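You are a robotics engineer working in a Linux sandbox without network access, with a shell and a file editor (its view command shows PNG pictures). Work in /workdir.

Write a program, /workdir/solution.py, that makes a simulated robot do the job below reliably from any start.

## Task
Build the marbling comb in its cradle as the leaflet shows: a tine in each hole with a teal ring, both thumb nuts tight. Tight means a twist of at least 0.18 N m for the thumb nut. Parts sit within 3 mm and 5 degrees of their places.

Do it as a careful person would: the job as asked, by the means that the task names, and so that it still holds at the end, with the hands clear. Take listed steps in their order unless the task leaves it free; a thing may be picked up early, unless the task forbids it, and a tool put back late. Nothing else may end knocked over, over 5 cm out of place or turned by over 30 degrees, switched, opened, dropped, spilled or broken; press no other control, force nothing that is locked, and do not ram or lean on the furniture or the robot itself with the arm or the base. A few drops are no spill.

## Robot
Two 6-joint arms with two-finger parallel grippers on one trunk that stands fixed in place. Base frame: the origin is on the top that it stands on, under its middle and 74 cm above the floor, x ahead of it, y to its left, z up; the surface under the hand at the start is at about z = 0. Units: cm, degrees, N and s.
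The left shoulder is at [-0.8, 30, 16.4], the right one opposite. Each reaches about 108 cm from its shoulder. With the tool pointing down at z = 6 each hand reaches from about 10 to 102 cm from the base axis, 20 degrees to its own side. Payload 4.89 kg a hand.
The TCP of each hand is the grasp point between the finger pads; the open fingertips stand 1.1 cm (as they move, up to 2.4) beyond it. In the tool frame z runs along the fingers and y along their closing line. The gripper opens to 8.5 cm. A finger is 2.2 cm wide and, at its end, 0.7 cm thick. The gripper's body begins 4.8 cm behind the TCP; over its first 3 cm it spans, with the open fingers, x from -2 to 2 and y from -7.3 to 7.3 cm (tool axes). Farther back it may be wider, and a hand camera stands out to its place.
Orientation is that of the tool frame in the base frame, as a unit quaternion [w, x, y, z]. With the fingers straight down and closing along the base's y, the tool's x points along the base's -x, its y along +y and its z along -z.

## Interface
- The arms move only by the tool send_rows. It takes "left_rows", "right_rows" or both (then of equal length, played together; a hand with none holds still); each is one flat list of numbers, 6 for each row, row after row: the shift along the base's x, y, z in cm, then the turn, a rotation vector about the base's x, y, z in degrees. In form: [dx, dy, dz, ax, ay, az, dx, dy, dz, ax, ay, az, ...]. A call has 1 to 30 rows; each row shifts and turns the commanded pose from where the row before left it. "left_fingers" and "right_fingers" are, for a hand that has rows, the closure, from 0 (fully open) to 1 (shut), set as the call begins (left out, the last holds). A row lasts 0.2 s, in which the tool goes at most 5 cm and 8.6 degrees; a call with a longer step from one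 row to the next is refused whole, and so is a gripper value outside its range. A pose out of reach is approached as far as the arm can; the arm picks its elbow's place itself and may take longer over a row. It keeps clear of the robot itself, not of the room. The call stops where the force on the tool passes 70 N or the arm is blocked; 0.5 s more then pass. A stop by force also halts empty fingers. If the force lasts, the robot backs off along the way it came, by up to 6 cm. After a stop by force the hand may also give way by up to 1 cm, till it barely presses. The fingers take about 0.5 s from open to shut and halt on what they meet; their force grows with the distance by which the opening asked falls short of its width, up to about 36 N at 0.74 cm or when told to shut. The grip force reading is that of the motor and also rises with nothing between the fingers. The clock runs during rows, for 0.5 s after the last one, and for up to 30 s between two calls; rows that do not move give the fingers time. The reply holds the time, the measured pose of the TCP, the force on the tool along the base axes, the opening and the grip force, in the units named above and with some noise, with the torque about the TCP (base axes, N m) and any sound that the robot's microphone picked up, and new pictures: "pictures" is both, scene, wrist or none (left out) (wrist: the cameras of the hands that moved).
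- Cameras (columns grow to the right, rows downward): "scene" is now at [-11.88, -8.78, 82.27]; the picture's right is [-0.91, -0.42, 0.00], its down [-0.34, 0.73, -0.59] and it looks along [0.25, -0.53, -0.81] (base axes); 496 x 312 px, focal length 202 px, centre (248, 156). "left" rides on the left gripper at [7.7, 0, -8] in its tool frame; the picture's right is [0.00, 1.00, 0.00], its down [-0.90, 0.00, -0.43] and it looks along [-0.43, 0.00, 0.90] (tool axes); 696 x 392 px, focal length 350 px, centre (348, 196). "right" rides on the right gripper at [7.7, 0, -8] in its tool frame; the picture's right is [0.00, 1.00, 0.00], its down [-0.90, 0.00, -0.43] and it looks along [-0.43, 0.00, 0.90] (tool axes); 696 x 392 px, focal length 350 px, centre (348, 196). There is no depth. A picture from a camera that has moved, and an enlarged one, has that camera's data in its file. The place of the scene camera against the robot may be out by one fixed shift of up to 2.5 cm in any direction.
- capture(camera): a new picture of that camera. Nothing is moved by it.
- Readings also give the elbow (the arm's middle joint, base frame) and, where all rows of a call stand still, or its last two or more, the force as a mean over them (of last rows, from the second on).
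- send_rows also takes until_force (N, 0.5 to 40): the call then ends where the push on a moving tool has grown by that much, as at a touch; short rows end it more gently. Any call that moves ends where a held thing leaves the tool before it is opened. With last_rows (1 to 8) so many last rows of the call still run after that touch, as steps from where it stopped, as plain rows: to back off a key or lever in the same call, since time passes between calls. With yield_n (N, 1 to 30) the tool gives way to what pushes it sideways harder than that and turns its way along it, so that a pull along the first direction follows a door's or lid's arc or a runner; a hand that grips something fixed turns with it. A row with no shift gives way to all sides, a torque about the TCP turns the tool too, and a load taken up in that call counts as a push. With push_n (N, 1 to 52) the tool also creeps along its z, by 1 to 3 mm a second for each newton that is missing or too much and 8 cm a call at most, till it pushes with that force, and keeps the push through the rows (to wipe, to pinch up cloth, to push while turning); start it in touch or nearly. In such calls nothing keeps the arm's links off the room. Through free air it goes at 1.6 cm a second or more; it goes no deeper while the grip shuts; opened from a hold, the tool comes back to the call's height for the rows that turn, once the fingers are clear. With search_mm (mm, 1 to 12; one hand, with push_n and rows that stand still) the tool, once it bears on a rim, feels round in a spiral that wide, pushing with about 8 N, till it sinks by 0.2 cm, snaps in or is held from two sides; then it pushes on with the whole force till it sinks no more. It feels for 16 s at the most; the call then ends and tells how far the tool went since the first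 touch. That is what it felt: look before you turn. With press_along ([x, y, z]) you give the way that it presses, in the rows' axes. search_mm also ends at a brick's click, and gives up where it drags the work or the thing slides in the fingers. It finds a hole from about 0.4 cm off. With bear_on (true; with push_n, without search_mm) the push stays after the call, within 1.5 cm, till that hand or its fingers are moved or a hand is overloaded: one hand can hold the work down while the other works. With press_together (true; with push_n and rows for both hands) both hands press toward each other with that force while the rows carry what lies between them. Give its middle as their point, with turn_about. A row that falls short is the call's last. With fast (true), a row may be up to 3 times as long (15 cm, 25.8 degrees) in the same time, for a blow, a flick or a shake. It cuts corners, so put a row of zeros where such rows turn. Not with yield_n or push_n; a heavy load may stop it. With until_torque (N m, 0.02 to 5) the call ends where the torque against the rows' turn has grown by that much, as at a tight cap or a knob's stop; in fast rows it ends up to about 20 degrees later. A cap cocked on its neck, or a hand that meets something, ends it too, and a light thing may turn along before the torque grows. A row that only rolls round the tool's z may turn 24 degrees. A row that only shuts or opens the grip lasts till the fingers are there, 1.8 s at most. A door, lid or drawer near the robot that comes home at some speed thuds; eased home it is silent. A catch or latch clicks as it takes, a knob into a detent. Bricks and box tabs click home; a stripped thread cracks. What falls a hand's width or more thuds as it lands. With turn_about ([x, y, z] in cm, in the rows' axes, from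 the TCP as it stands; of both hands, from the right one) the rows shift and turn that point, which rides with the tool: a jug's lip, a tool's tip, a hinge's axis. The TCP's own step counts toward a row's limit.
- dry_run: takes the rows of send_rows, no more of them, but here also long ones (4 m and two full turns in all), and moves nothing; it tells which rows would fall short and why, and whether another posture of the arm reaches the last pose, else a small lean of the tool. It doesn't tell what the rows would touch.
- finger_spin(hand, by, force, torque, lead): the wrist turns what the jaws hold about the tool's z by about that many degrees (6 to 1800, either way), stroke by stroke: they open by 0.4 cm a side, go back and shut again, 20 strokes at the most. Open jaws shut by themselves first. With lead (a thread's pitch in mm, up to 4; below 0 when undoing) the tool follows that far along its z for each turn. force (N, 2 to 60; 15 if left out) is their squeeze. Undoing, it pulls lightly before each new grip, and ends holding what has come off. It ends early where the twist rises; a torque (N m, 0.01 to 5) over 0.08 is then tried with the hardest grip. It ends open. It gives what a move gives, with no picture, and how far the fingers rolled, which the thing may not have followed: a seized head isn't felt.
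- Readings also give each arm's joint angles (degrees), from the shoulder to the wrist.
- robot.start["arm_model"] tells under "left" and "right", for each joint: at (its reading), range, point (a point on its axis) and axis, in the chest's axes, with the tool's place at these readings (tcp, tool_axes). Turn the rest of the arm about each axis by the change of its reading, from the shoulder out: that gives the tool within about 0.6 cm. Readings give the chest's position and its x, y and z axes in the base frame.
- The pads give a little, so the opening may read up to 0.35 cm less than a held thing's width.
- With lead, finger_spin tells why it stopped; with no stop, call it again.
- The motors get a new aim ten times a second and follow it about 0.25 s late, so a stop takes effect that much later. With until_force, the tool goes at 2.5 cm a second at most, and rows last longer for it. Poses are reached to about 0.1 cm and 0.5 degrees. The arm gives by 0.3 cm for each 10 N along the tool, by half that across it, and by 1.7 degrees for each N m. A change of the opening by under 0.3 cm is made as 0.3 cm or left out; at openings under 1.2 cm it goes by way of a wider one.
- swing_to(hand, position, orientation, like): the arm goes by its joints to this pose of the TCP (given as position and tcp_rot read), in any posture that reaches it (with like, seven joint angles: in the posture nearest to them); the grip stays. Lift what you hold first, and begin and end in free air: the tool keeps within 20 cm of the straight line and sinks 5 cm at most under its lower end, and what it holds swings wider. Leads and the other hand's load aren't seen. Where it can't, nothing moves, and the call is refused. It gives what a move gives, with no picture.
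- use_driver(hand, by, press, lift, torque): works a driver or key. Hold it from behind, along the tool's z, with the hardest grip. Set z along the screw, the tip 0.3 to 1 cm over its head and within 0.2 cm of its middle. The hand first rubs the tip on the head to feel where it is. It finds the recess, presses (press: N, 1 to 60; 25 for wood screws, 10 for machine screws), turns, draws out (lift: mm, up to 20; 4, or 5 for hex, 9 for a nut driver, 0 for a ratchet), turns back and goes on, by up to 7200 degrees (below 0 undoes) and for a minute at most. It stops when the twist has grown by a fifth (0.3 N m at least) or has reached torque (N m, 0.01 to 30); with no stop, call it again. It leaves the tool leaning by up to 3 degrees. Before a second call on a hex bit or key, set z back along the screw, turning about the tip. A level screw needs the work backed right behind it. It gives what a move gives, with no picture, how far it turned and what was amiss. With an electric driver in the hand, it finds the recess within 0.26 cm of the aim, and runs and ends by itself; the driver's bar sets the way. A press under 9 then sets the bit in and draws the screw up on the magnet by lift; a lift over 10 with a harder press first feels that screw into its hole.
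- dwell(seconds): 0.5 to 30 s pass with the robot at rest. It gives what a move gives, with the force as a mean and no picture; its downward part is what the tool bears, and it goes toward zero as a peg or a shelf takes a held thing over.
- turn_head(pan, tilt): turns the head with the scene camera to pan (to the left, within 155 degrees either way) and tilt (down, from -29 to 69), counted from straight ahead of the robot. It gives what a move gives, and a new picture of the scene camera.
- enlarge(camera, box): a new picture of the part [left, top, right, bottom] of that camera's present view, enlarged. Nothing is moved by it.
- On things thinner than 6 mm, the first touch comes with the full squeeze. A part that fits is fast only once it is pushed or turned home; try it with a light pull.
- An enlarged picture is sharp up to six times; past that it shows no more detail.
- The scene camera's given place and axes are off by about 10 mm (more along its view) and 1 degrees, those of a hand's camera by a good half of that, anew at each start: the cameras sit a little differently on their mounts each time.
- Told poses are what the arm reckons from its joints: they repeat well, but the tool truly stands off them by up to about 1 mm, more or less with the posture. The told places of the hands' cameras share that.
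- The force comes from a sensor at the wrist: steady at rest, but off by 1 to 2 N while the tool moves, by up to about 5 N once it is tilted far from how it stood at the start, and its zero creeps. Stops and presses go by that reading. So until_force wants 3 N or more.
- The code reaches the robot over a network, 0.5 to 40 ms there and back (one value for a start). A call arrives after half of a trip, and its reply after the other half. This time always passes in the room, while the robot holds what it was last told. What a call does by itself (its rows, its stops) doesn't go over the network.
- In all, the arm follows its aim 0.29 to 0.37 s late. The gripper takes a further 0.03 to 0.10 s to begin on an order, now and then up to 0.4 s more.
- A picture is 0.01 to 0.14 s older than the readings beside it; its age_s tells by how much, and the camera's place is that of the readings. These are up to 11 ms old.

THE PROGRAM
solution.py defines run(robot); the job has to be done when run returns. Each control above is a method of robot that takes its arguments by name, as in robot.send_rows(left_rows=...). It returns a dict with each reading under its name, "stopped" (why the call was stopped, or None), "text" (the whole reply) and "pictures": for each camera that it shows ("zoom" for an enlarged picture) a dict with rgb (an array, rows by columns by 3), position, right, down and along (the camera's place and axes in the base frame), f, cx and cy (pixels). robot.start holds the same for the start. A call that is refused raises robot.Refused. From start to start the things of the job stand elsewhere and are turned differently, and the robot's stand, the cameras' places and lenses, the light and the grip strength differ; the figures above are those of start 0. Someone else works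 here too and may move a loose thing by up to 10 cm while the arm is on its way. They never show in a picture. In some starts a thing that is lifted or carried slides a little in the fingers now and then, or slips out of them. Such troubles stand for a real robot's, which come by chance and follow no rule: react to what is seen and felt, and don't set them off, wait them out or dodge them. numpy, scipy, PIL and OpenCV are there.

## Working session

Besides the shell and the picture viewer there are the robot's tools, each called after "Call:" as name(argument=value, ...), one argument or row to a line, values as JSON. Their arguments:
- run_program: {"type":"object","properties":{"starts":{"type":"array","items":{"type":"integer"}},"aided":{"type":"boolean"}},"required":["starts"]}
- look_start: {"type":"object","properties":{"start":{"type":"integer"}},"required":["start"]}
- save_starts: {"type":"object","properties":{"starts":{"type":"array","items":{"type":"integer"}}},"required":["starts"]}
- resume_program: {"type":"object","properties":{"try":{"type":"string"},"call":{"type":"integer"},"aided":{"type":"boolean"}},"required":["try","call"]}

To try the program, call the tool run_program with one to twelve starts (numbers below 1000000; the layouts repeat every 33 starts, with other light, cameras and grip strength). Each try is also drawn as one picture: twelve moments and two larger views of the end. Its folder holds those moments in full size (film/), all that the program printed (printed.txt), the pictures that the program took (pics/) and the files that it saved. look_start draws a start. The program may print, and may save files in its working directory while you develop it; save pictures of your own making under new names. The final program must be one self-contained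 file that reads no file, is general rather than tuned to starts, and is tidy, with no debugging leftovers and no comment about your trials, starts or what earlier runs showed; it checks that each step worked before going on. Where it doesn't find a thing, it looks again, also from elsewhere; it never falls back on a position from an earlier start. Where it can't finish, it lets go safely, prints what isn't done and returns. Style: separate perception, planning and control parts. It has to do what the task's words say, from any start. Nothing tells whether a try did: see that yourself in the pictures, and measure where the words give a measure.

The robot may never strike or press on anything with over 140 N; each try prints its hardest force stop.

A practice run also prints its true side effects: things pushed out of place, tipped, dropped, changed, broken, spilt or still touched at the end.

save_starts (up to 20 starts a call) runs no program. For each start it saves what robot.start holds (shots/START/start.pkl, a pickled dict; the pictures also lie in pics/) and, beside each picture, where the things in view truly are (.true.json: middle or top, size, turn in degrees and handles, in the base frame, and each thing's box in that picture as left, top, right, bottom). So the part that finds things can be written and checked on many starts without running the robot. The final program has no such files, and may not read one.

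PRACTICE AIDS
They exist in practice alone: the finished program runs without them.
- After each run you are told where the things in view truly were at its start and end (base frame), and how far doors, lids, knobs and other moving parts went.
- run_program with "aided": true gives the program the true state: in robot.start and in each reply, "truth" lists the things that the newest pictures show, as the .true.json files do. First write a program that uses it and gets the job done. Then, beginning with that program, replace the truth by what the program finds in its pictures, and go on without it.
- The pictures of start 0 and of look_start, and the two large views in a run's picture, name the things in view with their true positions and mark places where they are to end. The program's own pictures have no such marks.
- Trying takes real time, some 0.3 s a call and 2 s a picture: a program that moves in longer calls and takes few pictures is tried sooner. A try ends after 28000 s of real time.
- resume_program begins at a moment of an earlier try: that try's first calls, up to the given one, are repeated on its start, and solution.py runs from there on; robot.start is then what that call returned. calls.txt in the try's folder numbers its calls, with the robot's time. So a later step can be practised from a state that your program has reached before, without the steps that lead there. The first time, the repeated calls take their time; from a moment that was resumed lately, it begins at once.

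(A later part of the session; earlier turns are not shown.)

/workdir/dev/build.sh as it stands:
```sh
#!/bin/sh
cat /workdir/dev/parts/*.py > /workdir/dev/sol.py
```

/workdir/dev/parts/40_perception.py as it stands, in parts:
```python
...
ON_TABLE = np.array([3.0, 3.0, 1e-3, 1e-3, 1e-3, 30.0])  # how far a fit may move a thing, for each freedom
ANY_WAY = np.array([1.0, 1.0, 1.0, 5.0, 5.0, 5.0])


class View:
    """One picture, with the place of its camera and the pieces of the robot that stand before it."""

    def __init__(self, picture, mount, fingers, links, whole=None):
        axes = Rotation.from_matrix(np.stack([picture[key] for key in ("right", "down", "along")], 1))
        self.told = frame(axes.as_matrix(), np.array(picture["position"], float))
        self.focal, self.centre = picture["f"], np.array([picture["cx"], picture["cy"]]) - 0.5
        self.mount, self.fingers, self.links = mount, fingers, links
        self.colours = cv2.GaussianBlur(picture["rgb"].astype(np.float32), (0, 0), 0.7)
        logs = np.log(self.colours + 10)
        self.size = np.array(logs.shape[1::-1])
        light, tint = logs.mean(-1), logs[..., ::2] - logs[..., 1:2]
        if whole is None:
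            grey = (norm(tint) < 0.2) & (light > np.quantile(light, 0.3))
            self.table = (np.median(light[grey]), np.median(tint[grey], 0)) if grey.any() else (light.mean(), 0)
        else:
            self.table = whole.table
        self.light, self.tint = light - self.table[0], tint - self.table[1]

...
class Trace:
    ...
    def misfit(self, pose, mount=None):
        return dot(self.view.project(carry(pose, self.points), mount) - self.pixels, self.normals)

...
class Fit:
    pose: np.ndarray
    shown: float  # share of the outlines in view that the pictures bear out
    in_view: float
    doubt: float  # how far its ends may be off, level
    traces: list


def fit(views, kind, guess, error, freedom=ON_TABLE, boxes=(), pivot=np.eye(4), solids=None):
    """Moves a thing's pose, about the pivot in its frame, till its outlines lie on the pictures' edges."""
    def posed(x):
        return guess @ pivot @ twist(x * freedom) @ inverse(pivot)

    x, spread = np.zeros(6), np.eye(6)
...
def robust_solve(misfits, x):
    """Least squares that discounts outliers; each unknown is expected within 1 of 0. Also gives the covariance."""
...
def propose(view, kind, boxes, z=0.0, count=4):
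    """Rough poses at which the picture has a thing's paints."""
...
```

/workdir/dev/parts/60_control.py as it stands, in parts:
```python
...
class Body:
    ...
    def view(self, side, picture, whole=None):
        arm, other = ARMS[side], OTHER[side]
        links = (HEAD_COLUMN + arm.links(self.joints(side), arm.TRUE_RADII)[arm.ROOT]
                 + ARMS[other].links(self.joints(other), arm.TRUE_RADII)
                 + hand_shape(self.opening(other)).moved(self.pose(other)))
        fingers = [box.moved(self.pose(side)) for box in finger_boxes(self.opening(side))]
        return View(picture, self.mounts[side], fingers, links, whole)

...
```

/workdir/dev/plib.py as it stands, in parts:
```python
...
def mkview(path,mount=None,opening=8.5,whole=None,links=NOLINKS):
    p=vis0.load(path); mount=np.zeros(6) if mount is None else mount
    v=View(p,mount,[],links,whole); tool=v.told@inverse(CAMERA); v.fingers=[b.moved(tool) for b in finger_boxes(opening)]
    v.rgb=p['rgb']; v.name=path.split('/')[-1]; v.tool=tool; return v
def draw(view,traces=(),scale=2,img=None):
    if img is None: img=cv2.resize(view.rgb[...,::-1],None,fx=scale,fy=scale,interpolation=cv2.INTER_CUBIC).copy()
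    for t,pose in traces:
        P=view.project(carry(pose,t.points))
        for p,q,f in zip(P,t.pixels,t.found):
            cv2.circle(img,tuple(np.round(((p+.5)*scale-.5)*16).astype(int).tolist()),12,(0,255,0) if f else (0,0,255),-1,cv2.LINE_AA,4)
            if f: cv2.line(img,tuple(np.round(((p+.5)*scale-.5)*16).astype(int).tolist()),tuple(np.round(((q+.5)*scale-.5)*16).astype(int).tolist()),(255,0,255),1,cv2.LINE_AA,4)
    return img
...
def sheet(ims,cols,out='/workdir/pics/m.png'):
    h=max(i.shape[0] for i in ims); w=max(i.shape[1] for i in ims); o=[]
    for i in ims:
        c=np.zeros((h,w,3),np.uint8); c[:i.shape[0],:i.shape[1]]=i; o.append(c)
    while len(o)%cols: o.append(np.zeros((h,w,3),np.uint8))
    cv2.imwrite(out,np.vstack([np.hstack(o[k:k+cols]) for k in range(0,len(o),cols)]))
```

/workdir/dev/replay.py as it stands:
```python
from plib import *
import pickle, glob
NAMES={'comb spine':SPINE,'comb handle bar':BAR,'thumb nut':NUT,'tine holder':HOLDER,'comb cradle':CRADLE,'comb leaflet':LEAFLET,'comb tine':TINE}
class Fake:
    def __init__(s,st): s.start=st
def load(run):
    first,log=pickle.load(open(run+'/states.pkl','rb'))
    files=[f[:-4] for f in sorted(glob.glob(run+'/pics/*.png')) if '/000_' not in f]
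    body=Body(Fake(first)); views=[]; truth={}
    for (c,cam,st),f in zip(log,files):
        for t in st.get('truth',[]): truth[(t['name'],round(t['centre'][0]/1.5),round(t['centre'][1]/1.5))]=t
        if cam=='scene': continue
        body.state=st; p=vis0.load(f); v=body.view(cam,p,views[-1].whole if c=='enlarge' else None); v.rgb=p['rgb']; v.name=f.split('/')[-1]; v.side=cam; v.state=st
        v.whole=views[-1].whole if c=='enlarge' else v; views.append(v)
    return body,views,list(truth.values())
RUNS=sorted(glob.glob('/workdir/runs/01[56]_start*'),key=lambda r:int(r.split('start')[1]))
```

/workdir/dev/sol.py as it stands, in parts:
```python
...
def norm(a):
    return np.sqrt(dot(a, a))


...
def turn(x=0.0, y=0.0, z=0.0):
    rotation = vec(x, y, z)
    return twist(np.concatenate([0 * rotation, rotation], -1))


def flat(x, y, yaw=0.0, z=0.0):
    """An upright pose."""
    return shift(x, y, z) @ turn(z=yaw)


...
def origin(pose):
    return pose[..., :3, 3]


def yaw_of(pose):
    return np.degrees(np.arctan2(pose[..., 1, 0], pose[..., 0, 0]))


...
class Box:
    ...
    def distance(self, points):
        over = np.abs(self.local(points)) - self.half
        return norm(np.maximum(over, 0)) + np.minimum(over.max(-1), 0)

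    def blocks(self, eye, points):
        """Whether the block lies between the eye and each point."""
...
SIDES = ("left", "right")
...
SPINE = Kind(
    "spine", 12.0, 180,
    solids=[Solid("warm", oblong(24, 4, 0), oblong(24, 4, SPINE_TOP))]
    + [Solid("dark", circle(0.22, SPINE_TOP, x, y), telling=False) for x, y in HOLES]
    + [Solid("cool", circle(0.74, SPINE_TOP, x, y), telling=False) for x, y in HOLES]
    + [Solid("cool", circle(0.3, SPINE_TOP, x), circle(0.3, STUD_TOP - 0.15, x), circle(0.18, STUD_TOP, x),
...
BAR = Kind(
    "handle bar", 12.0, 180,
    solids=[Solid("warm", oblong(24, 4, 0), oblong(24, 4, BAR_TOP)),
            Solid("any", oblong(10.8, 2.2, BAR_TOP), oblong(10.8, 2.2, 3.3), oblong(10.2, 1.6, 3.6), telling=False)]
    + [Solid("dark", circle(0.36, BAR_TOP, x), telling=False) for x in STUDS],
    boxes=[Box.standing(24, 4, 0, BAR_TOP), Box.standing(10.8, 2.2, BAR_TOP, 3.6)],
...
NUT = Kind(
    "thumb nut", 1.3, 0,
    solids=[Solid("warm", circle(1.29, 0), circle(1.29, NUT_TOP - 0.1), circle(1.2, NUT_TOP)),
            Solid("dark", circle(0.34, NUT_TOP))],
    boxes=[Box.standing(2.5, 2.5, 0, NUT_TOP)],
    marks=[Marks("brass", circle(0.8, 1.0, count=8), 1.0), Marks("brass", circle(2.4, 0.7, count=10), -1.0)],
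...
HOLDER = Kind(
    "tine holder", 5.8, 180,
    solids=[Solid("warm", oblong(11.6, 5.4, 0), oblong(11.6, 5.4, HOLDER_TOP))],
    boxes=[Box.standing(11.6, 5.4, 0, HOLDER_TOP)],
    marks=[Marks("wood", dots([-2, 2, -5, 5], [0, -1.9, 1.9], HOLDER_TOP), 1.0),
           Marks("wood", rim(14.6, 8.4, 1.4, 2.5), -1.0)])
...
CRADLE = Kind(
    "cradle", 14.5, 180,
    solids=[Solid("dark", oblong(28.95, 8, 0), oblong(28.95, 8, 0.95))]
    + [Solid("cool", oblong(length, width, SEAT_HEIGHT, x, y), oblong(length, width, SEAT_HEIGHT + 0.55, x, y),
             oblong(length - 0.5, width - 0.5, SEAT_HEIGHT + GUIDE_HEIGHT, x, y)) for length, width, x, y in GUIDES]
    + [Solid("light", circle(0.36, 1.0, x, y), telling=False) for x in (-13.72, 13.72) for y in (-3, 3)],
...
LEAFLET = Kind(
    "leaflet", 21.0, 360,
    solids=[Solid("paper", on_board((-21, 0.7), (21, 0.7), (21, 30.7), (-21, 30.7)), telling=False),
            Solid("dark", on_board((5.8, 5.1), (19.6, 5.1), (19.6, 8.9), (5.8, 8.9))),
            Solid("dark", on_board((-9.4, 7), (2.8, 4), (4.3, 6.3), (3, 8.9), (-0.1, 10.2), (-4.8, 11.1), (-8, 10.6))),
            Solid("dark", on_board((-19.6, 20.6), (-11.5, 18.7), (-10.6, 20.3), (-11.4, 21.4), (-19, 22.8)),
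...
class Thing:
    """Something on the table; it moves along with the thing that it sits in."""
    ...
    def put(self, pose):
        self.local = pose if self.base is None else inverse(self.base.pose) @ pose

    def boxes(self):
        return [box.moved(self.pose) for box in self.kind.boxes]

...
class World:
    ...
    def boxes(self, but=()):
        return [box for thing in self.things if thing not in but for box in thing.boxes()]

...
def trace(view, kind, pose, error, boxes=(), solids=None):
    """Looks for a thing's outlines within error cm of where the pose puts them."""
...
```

```bash
cd /workdir; cat > dev/parts/45_stock.py <<'E'
def spot(view, kind, freedom=ON_TABLE, boxes=()):
    """Fits of the things of that kind that a picture shows standing on the table."""
    fits = [fit([view], kind, guess, np.clip(kind.size / 5, 0.6, 1.2 + kind.size / 30), freedom, boxes)
            for guess in propose(view, kind, boxes)]
    return sorted([f for f in fits if f.worth > 0], key=lambda f: -f.worth)


def same_place(kind, one, other, distance):
    turned = (yaw_of(one) - yaw_of(other) + kind.period / 2) % kind.period - kind.period / 2 if kind.period else 0
    return norm(origin(one) - origin(other)) < distance and abs(turned) < 4 * distance


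def in_conflict(kind, sighting, things):
    """Whether a sighting lies in or behind one of the things."""
    middle = origin(sighting.pose @ kind.boxes[0].pose)
    eye = origin(sighting.traces[0].view.pose)
    return any(box.distance(middle) < 0.3 or (thing.kind is LEAFLET and box.blocks(eye, middle))
               for thing in things for box in thing.boxes())


class Stock:
    """Gathers what a number of pictures show into one list of things, and finds the cameras' mounts from them."""

    def __init__(self):
        self.sightings, self.evidence = {kind: [] for kind in WANTED}, {}

    def add(self, view):
        for kind, sightings in self.sightings.items():
            sightings += spot(view, kind, UNCALIBRATED)

    def things(self):
        """For each kind as many things as are wanted, the best attested ones."""
        self.evidence = {}
        for kind, count in WANTED.items():
            for _ in range(count):
                free = [f for f in self.sightings[kind] if not in_conflict(kind, f, self.evidence)]
                groups = [[f] + [g for g in free if g is not f and same_place(kind, f.pose, g.pose, 2.8)]
                          for f in sorted(free, key=lambda f: -f.worth)]
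                best = max(groups, key=lambda group: sum(f.worth for f in group), default=[])
                if sum(f.worth for f in best) > LEAST_WORTH:
                    pose = best[0].pose
                    self.evidence[Thing(kind, flat(*origin(pose)[:2], yaw_of(pose) * (kind.period > 0)))] = best
        return list(self.evidence)

    def calibrate(self, mounts):
        """Adjusts the mounts and the things till all sightings agree; gives each hand's remaining doubt in cm."""
        things = [thing for thing in self.evidence if thing.kind is not LEAFLET]
        starts = [thing.pose for thing in things]
        seen = [(k, f.traces[0], SIDES.index(f.traces[0].view.side), turn(z=180 * np.round(
            (yaw_of(f.pose) - yaw_of(thing.pose)) / 180) if thing.kind.period else yaw_of(f.pose)))
                for k, thing in enumerate(things) for f in self.evidence[thing]]

        def unpack(x):
            moves = x[12:].reshape(-1, 3) * ON_TABLE[[0, 1, 5]] * [[1, 1, t.kind.period > 0] for t in things]
            return x[:12].reshape(2, 6) * MOUNT_ERROR, starts @ flat(*moves.T)

        x = np.zeros(12 + 3 * len(things))
        for noise in (8.0, 2.5, 0.7):
            def misfits(x):
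                offsets, poses = unpack(x)
                return np.concatenate([t.misfit(poses[k] @ turned, offsets[side])[t.found] / noise
                                       for k, t, side, turned in seen])

            x, spread = robust_solve(misfits, x)
        offsets, poses = unpack(x)
        for side, offset in zip(SIDES, offsets):
            mounts[side][:] = offset
        for thing, pose in zip(things, poses):
            thing.put(pose)
        return dict(zip(SIDES, norm((np.sqrt(np.diag(spread))[:12].reshape(2, 6) * MOUNT_ERROR)[:, :3])))


E
python3 - <<'E'
import re
p='/workdir/dev/parts/40_perception.py'; s=open(p).read()
s=s.replace('''ANY_WAY = np.array([1.0, 1.0, 1.0, 5.0, 5.0, 5.0])
''','''UNCALIBRATED = np.array([3.0, 3.0, 0.7, 1.0, 1.0, 30.0])
ANY_WAY = np.array([1.0, 1.0, 1.0, 5.0, 5.0, 5.0])
MOUNT_ERROR = np.array([0.5, 0.5, 0.5, 0.6, 0.6, 0.6])
WANTED = {LEAFLET: 1, CRADLE: 1, SPINE: 1, HOLDER: 2, BAR: 1, NUT: 2}
LEAST_WORTH = 0.09
''')
s=s.replace("def __init__(self, picture, mount, fingers, links, whole=None):","def __init__(self, side, picture, mount, fingers, links, whole=None):")
s=s.replace("self.mount, self.fingers, self.links = mount, fingers, links","self.side, self.mount, self.fingers, self.links = side, mount, fingers, links")
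s=s.replace('''    traces: list

''','''    traces: list

    @property
    def worth(self):
        """How much this fit speaks for the thing being there."""
        return (self.shown - 0.72) * self.in_view ** 2 if self.in_view > 0.4 else 0.0

''')
open(p,'w').write(s)
p='/workdir/dev/parts/60_control.py'; s=open(p).read()
s=s.replace("return View(picture,","return View(side, picture,"); open(p,'w').write(s)
p='/workdir/dev/plib.py'; s=open(p).read()
s=s.replace("v=View(p,mount","v=View('left' if 'left' in path else 'right',p,mount"); open(p,'w').write(s)
E
sh dev/build.sh; cat > dev/t8.py <<'E'
from replay import *
import time
for r in RUNS[int(sys.argv[1])::2]:
    b,views,truth=load(r); t0=time.time(); st=Stock(); n=None
    for k,v in enumerate(views):
        st.add(v)
        if n is None and len(st.things())==8: n=k+1
    th=st.things(); t1=time.time(); d=st.calibrate(b.mounts)
    out=[]
    for t in th:
        T=[x for x in truth if NAMES.get(x['name']) is t.kind]
        e=min([np.hypot(*(np.array(x['centre'][:2])-t.pose[:2,3])) for x in T],default=99)
        out.append(f"{t.kind.name[-3:]} {e:.2f}/{len(st.evidence[t])}" if e<20 else f"{t.kind.name[-3:]} ({t.pose[0,3]:.1f},{t.pose[1,3]:.1f})/{len(st.evidence[t])}")
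    print(r.split('start')[1],'all at',n,' '.join(out),'doubt',np.round(list(d.values()),2),f'{t1-t0:.0f}+{time.time()-t1:.1f}s')
    print('     ',b.mounts['left'].round(2),b.mounts['right'].round(2))
E
cd dev; export OMP_NUM_THREADS=1; (python3 t8.py 0 > /tmp/a.txt &  python3 t8.py 1 > /tmp/b.txt; wait); cat /tmp/a.txt /tmp/b.txt
```

```text
0 all at 8 let 0.86/3 dle (20.5,-45.9)/3 ine 0.09/3 der 0.11/3 der 0.03/3 bar 0.13/3 nut 0.07/2 nut 0.11/1 doubt [0.21 0.09] 10+0.3s
      [-0.04 -0.19 -1.3   0.22 -0.26  0.27] [-0.27 -0.55 -0.18 -0.22 -0.22  0.15]
2 all at 5 let 0.66/3 dle (20.4,-40.8)/5 ine 0.25/4 der 0.22/4 der 0.19/2 bar 0.16/4 nut 0.26/2 nut 0.16/3 doubt [0.69 0.06] 12+0.3s
      [ 0.07 -0.03 -0.12  0.04  0.05  0.  ] [-0.26  0.09  0.28 -0.75  0.1   0.15]
4 all at 8 let 0.51/2 dle (20.5,-36.1)/4 ine 0.07/3 der 0.03/4 der 0.15/4 bar 0.16/2 nut 0.07/4 nut 0.07/2 doubt [0.16 0.12] 10+0.3s
      [ 0.19 -0.48 -0.32  0.25 -0.28 -0.57] [-0.33  0.06 -0.19  0.38  0.58 -0.5 ]
6 all at 5 let 0.62/3 dle (20.4,-41.1)/3 ine 0.07/3 der 0.04/6 der (14.3,-71.2)/2 bar 0.11/5 nut 0.10/4 nut 0.14/2 doubt [0.14 0.11] 10+0.4s
      [-0.67  0.1  -0.23 -0.39  0.05 -0.14] [ 0.61  0.09  0.62  0.19 -0.06  0.23]
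8 all at 4 let 0.87/3 dle (20.4,-40.9)/5 ine 0.07/3 der 0.16/6 der 0.10/2 bar 0.13/5 nut 0.17/4 nut 0.09/4 doubt [0.13 0.13] 10+0.4s
      [ 0.49  0.03  1.02  0.27  0.34 -0.19] [-0.4   0.34  0.64 -0.36 -0.19  0.48]
10 all at 6 let 0.24/4 dle (20.4,-40.8)/7 ine 0.21/3 der 0.18/4 der 0.18/2 bar 0.16/5 nut 0.15/5 nut 0.27/3 doubt [0.13 0.13] 10+0.4s
      [-0.56 -0.16 -0.49 -0.23  0.41 -0.14] [-0.27 -0.47 -0.4  -0.7  -0.03 -0.4 ]
12 all at 5 let 0.52/4 dle (20.4,-41.1)/2 ine 0.05/4 der 0.09/4 der 0.17/3 bar 0.15/5 nut 0.18/5 nut 0.08/4 doubt [0.55 0.08] 10+0.4s
      [-0.13 -0.27 -0.45  0.46 -0.32 -0.77] [-0.19  0.45 -0.85  0.19 -0.2   0.05]
14 all at 7 let 0.41/4 dle (20.4,-45.9)/5 ine 0.18/3 der 0.12/4 der 0.27/2 bar 0.22/6 nut 0.16/6 nut 0.24/2 doubt [0.35 0.09] 10+0.4s
      [-0.    0.3  -0.51 -0.09  0.21  0.11] [ 0.12 -0.   -0.49 -0.2  -0.12 -0.22]
1 all at 5 let 0.38/3 dle (20.3,-40.9)/5 ine 0.14/3 der 0.16/5 der 0.12/4 bar 0.08/5 nut 0.22/5 nut 0.15/3 doubt [0.19 0.07] 11+0.4s
      [ 0.28 -0.23  0.79 -0.57 -0.37 -0.66] [ 0.04  0.1   0.28 -0.17 -0.46  0.07]
3 all at 4 let 0.52/3 dle (20.7,-41.0)/4 ine 0.14/3 der 0.15/4 der (22.8,-14.9)/2 bar 0.10/5 nut 0.18/4 nut 0.22/3 doubt [0.31 0.09] 11+0.3s
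      [ 0.29 -0.23 -0.39 -0.36 -0.12 -0.21] [-0.04 -0.53  0.8   0.04  0.19 -0.68]
5 all at 3 let 0.37/4 dle (20.5,-40.9)/3 ine 0.09/4 der 0.15/4 der 0.06/3 bar 0.07/5 nut 0.12/4 nut 0.10/4 doubt [0.2  0.09] 11+0.4s
      [-0.42  0.29  0.37  0.36 -0.17 -0.08] [-0.21  0.45  0.37  0.43  0.   -0.3 ]
7 all at 5 let 0.92/5 dle (20.5,-36.0)/6 ine 0.03/3 der 0.10/5 der 0.07/1 bar 0.07/5 nut 0.14/6 nut 0.04/4 doubt [0.13 0.13] 10+0.4s
      [-0.55  0.12 -1.02  0.29  0.5  -0.14] [ 0.07  0.08  1.19  0.06 -0.15  0.23]
9 all at 4 let 0.85/3 dle (20.6,-41.1)/5 ine 0.10/2 der 0.19/4 der 0.20/3 bar 0.19/3 nut 0.17/4 nut 0.18/3 doubt [0.29 0.1 ] 10+0.3s
      [-0.51 -0.1  -0.71 -0.42 -0.08  0.05] [-0.56  0.1  -0.56 -0.12 -0.23 -0.52]
11 all at None dle (20.6,-41.1)/5 ine 0.17/4 der 0.09/3 der 0.18/3 bar 0.16/6 nut 0.09/3 nut 0.12/3 doubt [0.25 0.11] 11+0.4s
      [ 0.1   0.03 -0.44 -0.29 -0.54 -0.36] [-0.07 -0.34  0.07 -0.12 -0.22 -0.09]
13 all at 4 let 0.52/3 dle (20.5,-40.8)/3 ine 0.21/3 der 0.19/3 der 0.22/3 bar 0.19/5 nut 0.20/4 nut 0.22/3 doubt [0.34 0.1 ] 9+0.3s
      [-0.33 -0.19  0.69  0.11  0.1   0.46] [ 0.23 -0.28  0.68  0.04 -0.51  0.41]
23 all at 7 let 0.85/5 dle (13.6,20.2)/4 ine 0.15/6 der 0.21/5 der (6.8,-8.8)/3 bar 0.16/2 nut 0.17/3 nut 0.31/2 doubt [0.13 0.11] 10+0.3s
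      [ 0.06 -0.74  0.09 -0.23 -0.12 -0.06] [-0.33  0.51  0.83  0.   -0.21  0.37]
```

```bash
cd /workdir; python3 - <<'E'
import sys; sys.path.insert(0,'/workdir/dev')
from replay import *
rows=pickle.load(open('/workdir/dev/rows.pkl','rb'))
for r in rows:
    if r[0]=='11' and r[2]=='leaflet' and (r[4]<8 or r[5]>.5): print(r[1],r[3],np.round(r[4:],2))
b,views,truth=load('/workdir/runs/016_start11')
t=[x for x in truth if 'leaflet' in x['name']][0]; print(t)
pose=flat(*t['centre'][:2],t['yaw'])
ims=[draw(v,[(trace(v,LEAFLET,pose,1.5),pose)],1)[::1] for v in views]
sheet([cv2.resize(i,None,fx=.6,fy=.6,interpolation=cv2.INTER_AREA) for i in ims],3)
E
```

```text
001_left (64.78,-29.64,0.18) yaw 164.62 tilt 0.4 [11.6   0.52  0.55  0.51  0.86]
001_left (78.14,-35.31,0.09) yaw 156.34 tilt 0.2 [22.67  0.71  0.27  1.03  1.  ]
016_right (55.27,-36.97,0.13) yaw -82.41 tilt 0.2 [0.43 0.84 0.81 0.27 1.  ]
016_right (55.98,-42.47,0.28) yaw -82.34 tilt 0.5 [5.88 0.28 0.91 0.49 0.69]
020_right (55.75,-36.70,0.43) yaw -82.20 tilt 0.3 [0.27 0.86 0.37 0.45 1.  ]
023_left (50.52,-40.78,-0.11) yaw 91.31 tilt 0.3 [6.5  0.32 0.8  0.46 0.74]
{'name': 'comb leaflet', 'centre': [55.5, -36.6, 13.3], 'size': [42.0, 19.3, 26.5], 'yaw': -82.0, 'tilt': 0, 'foot_top_z': [0.0, 26.5]}
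```

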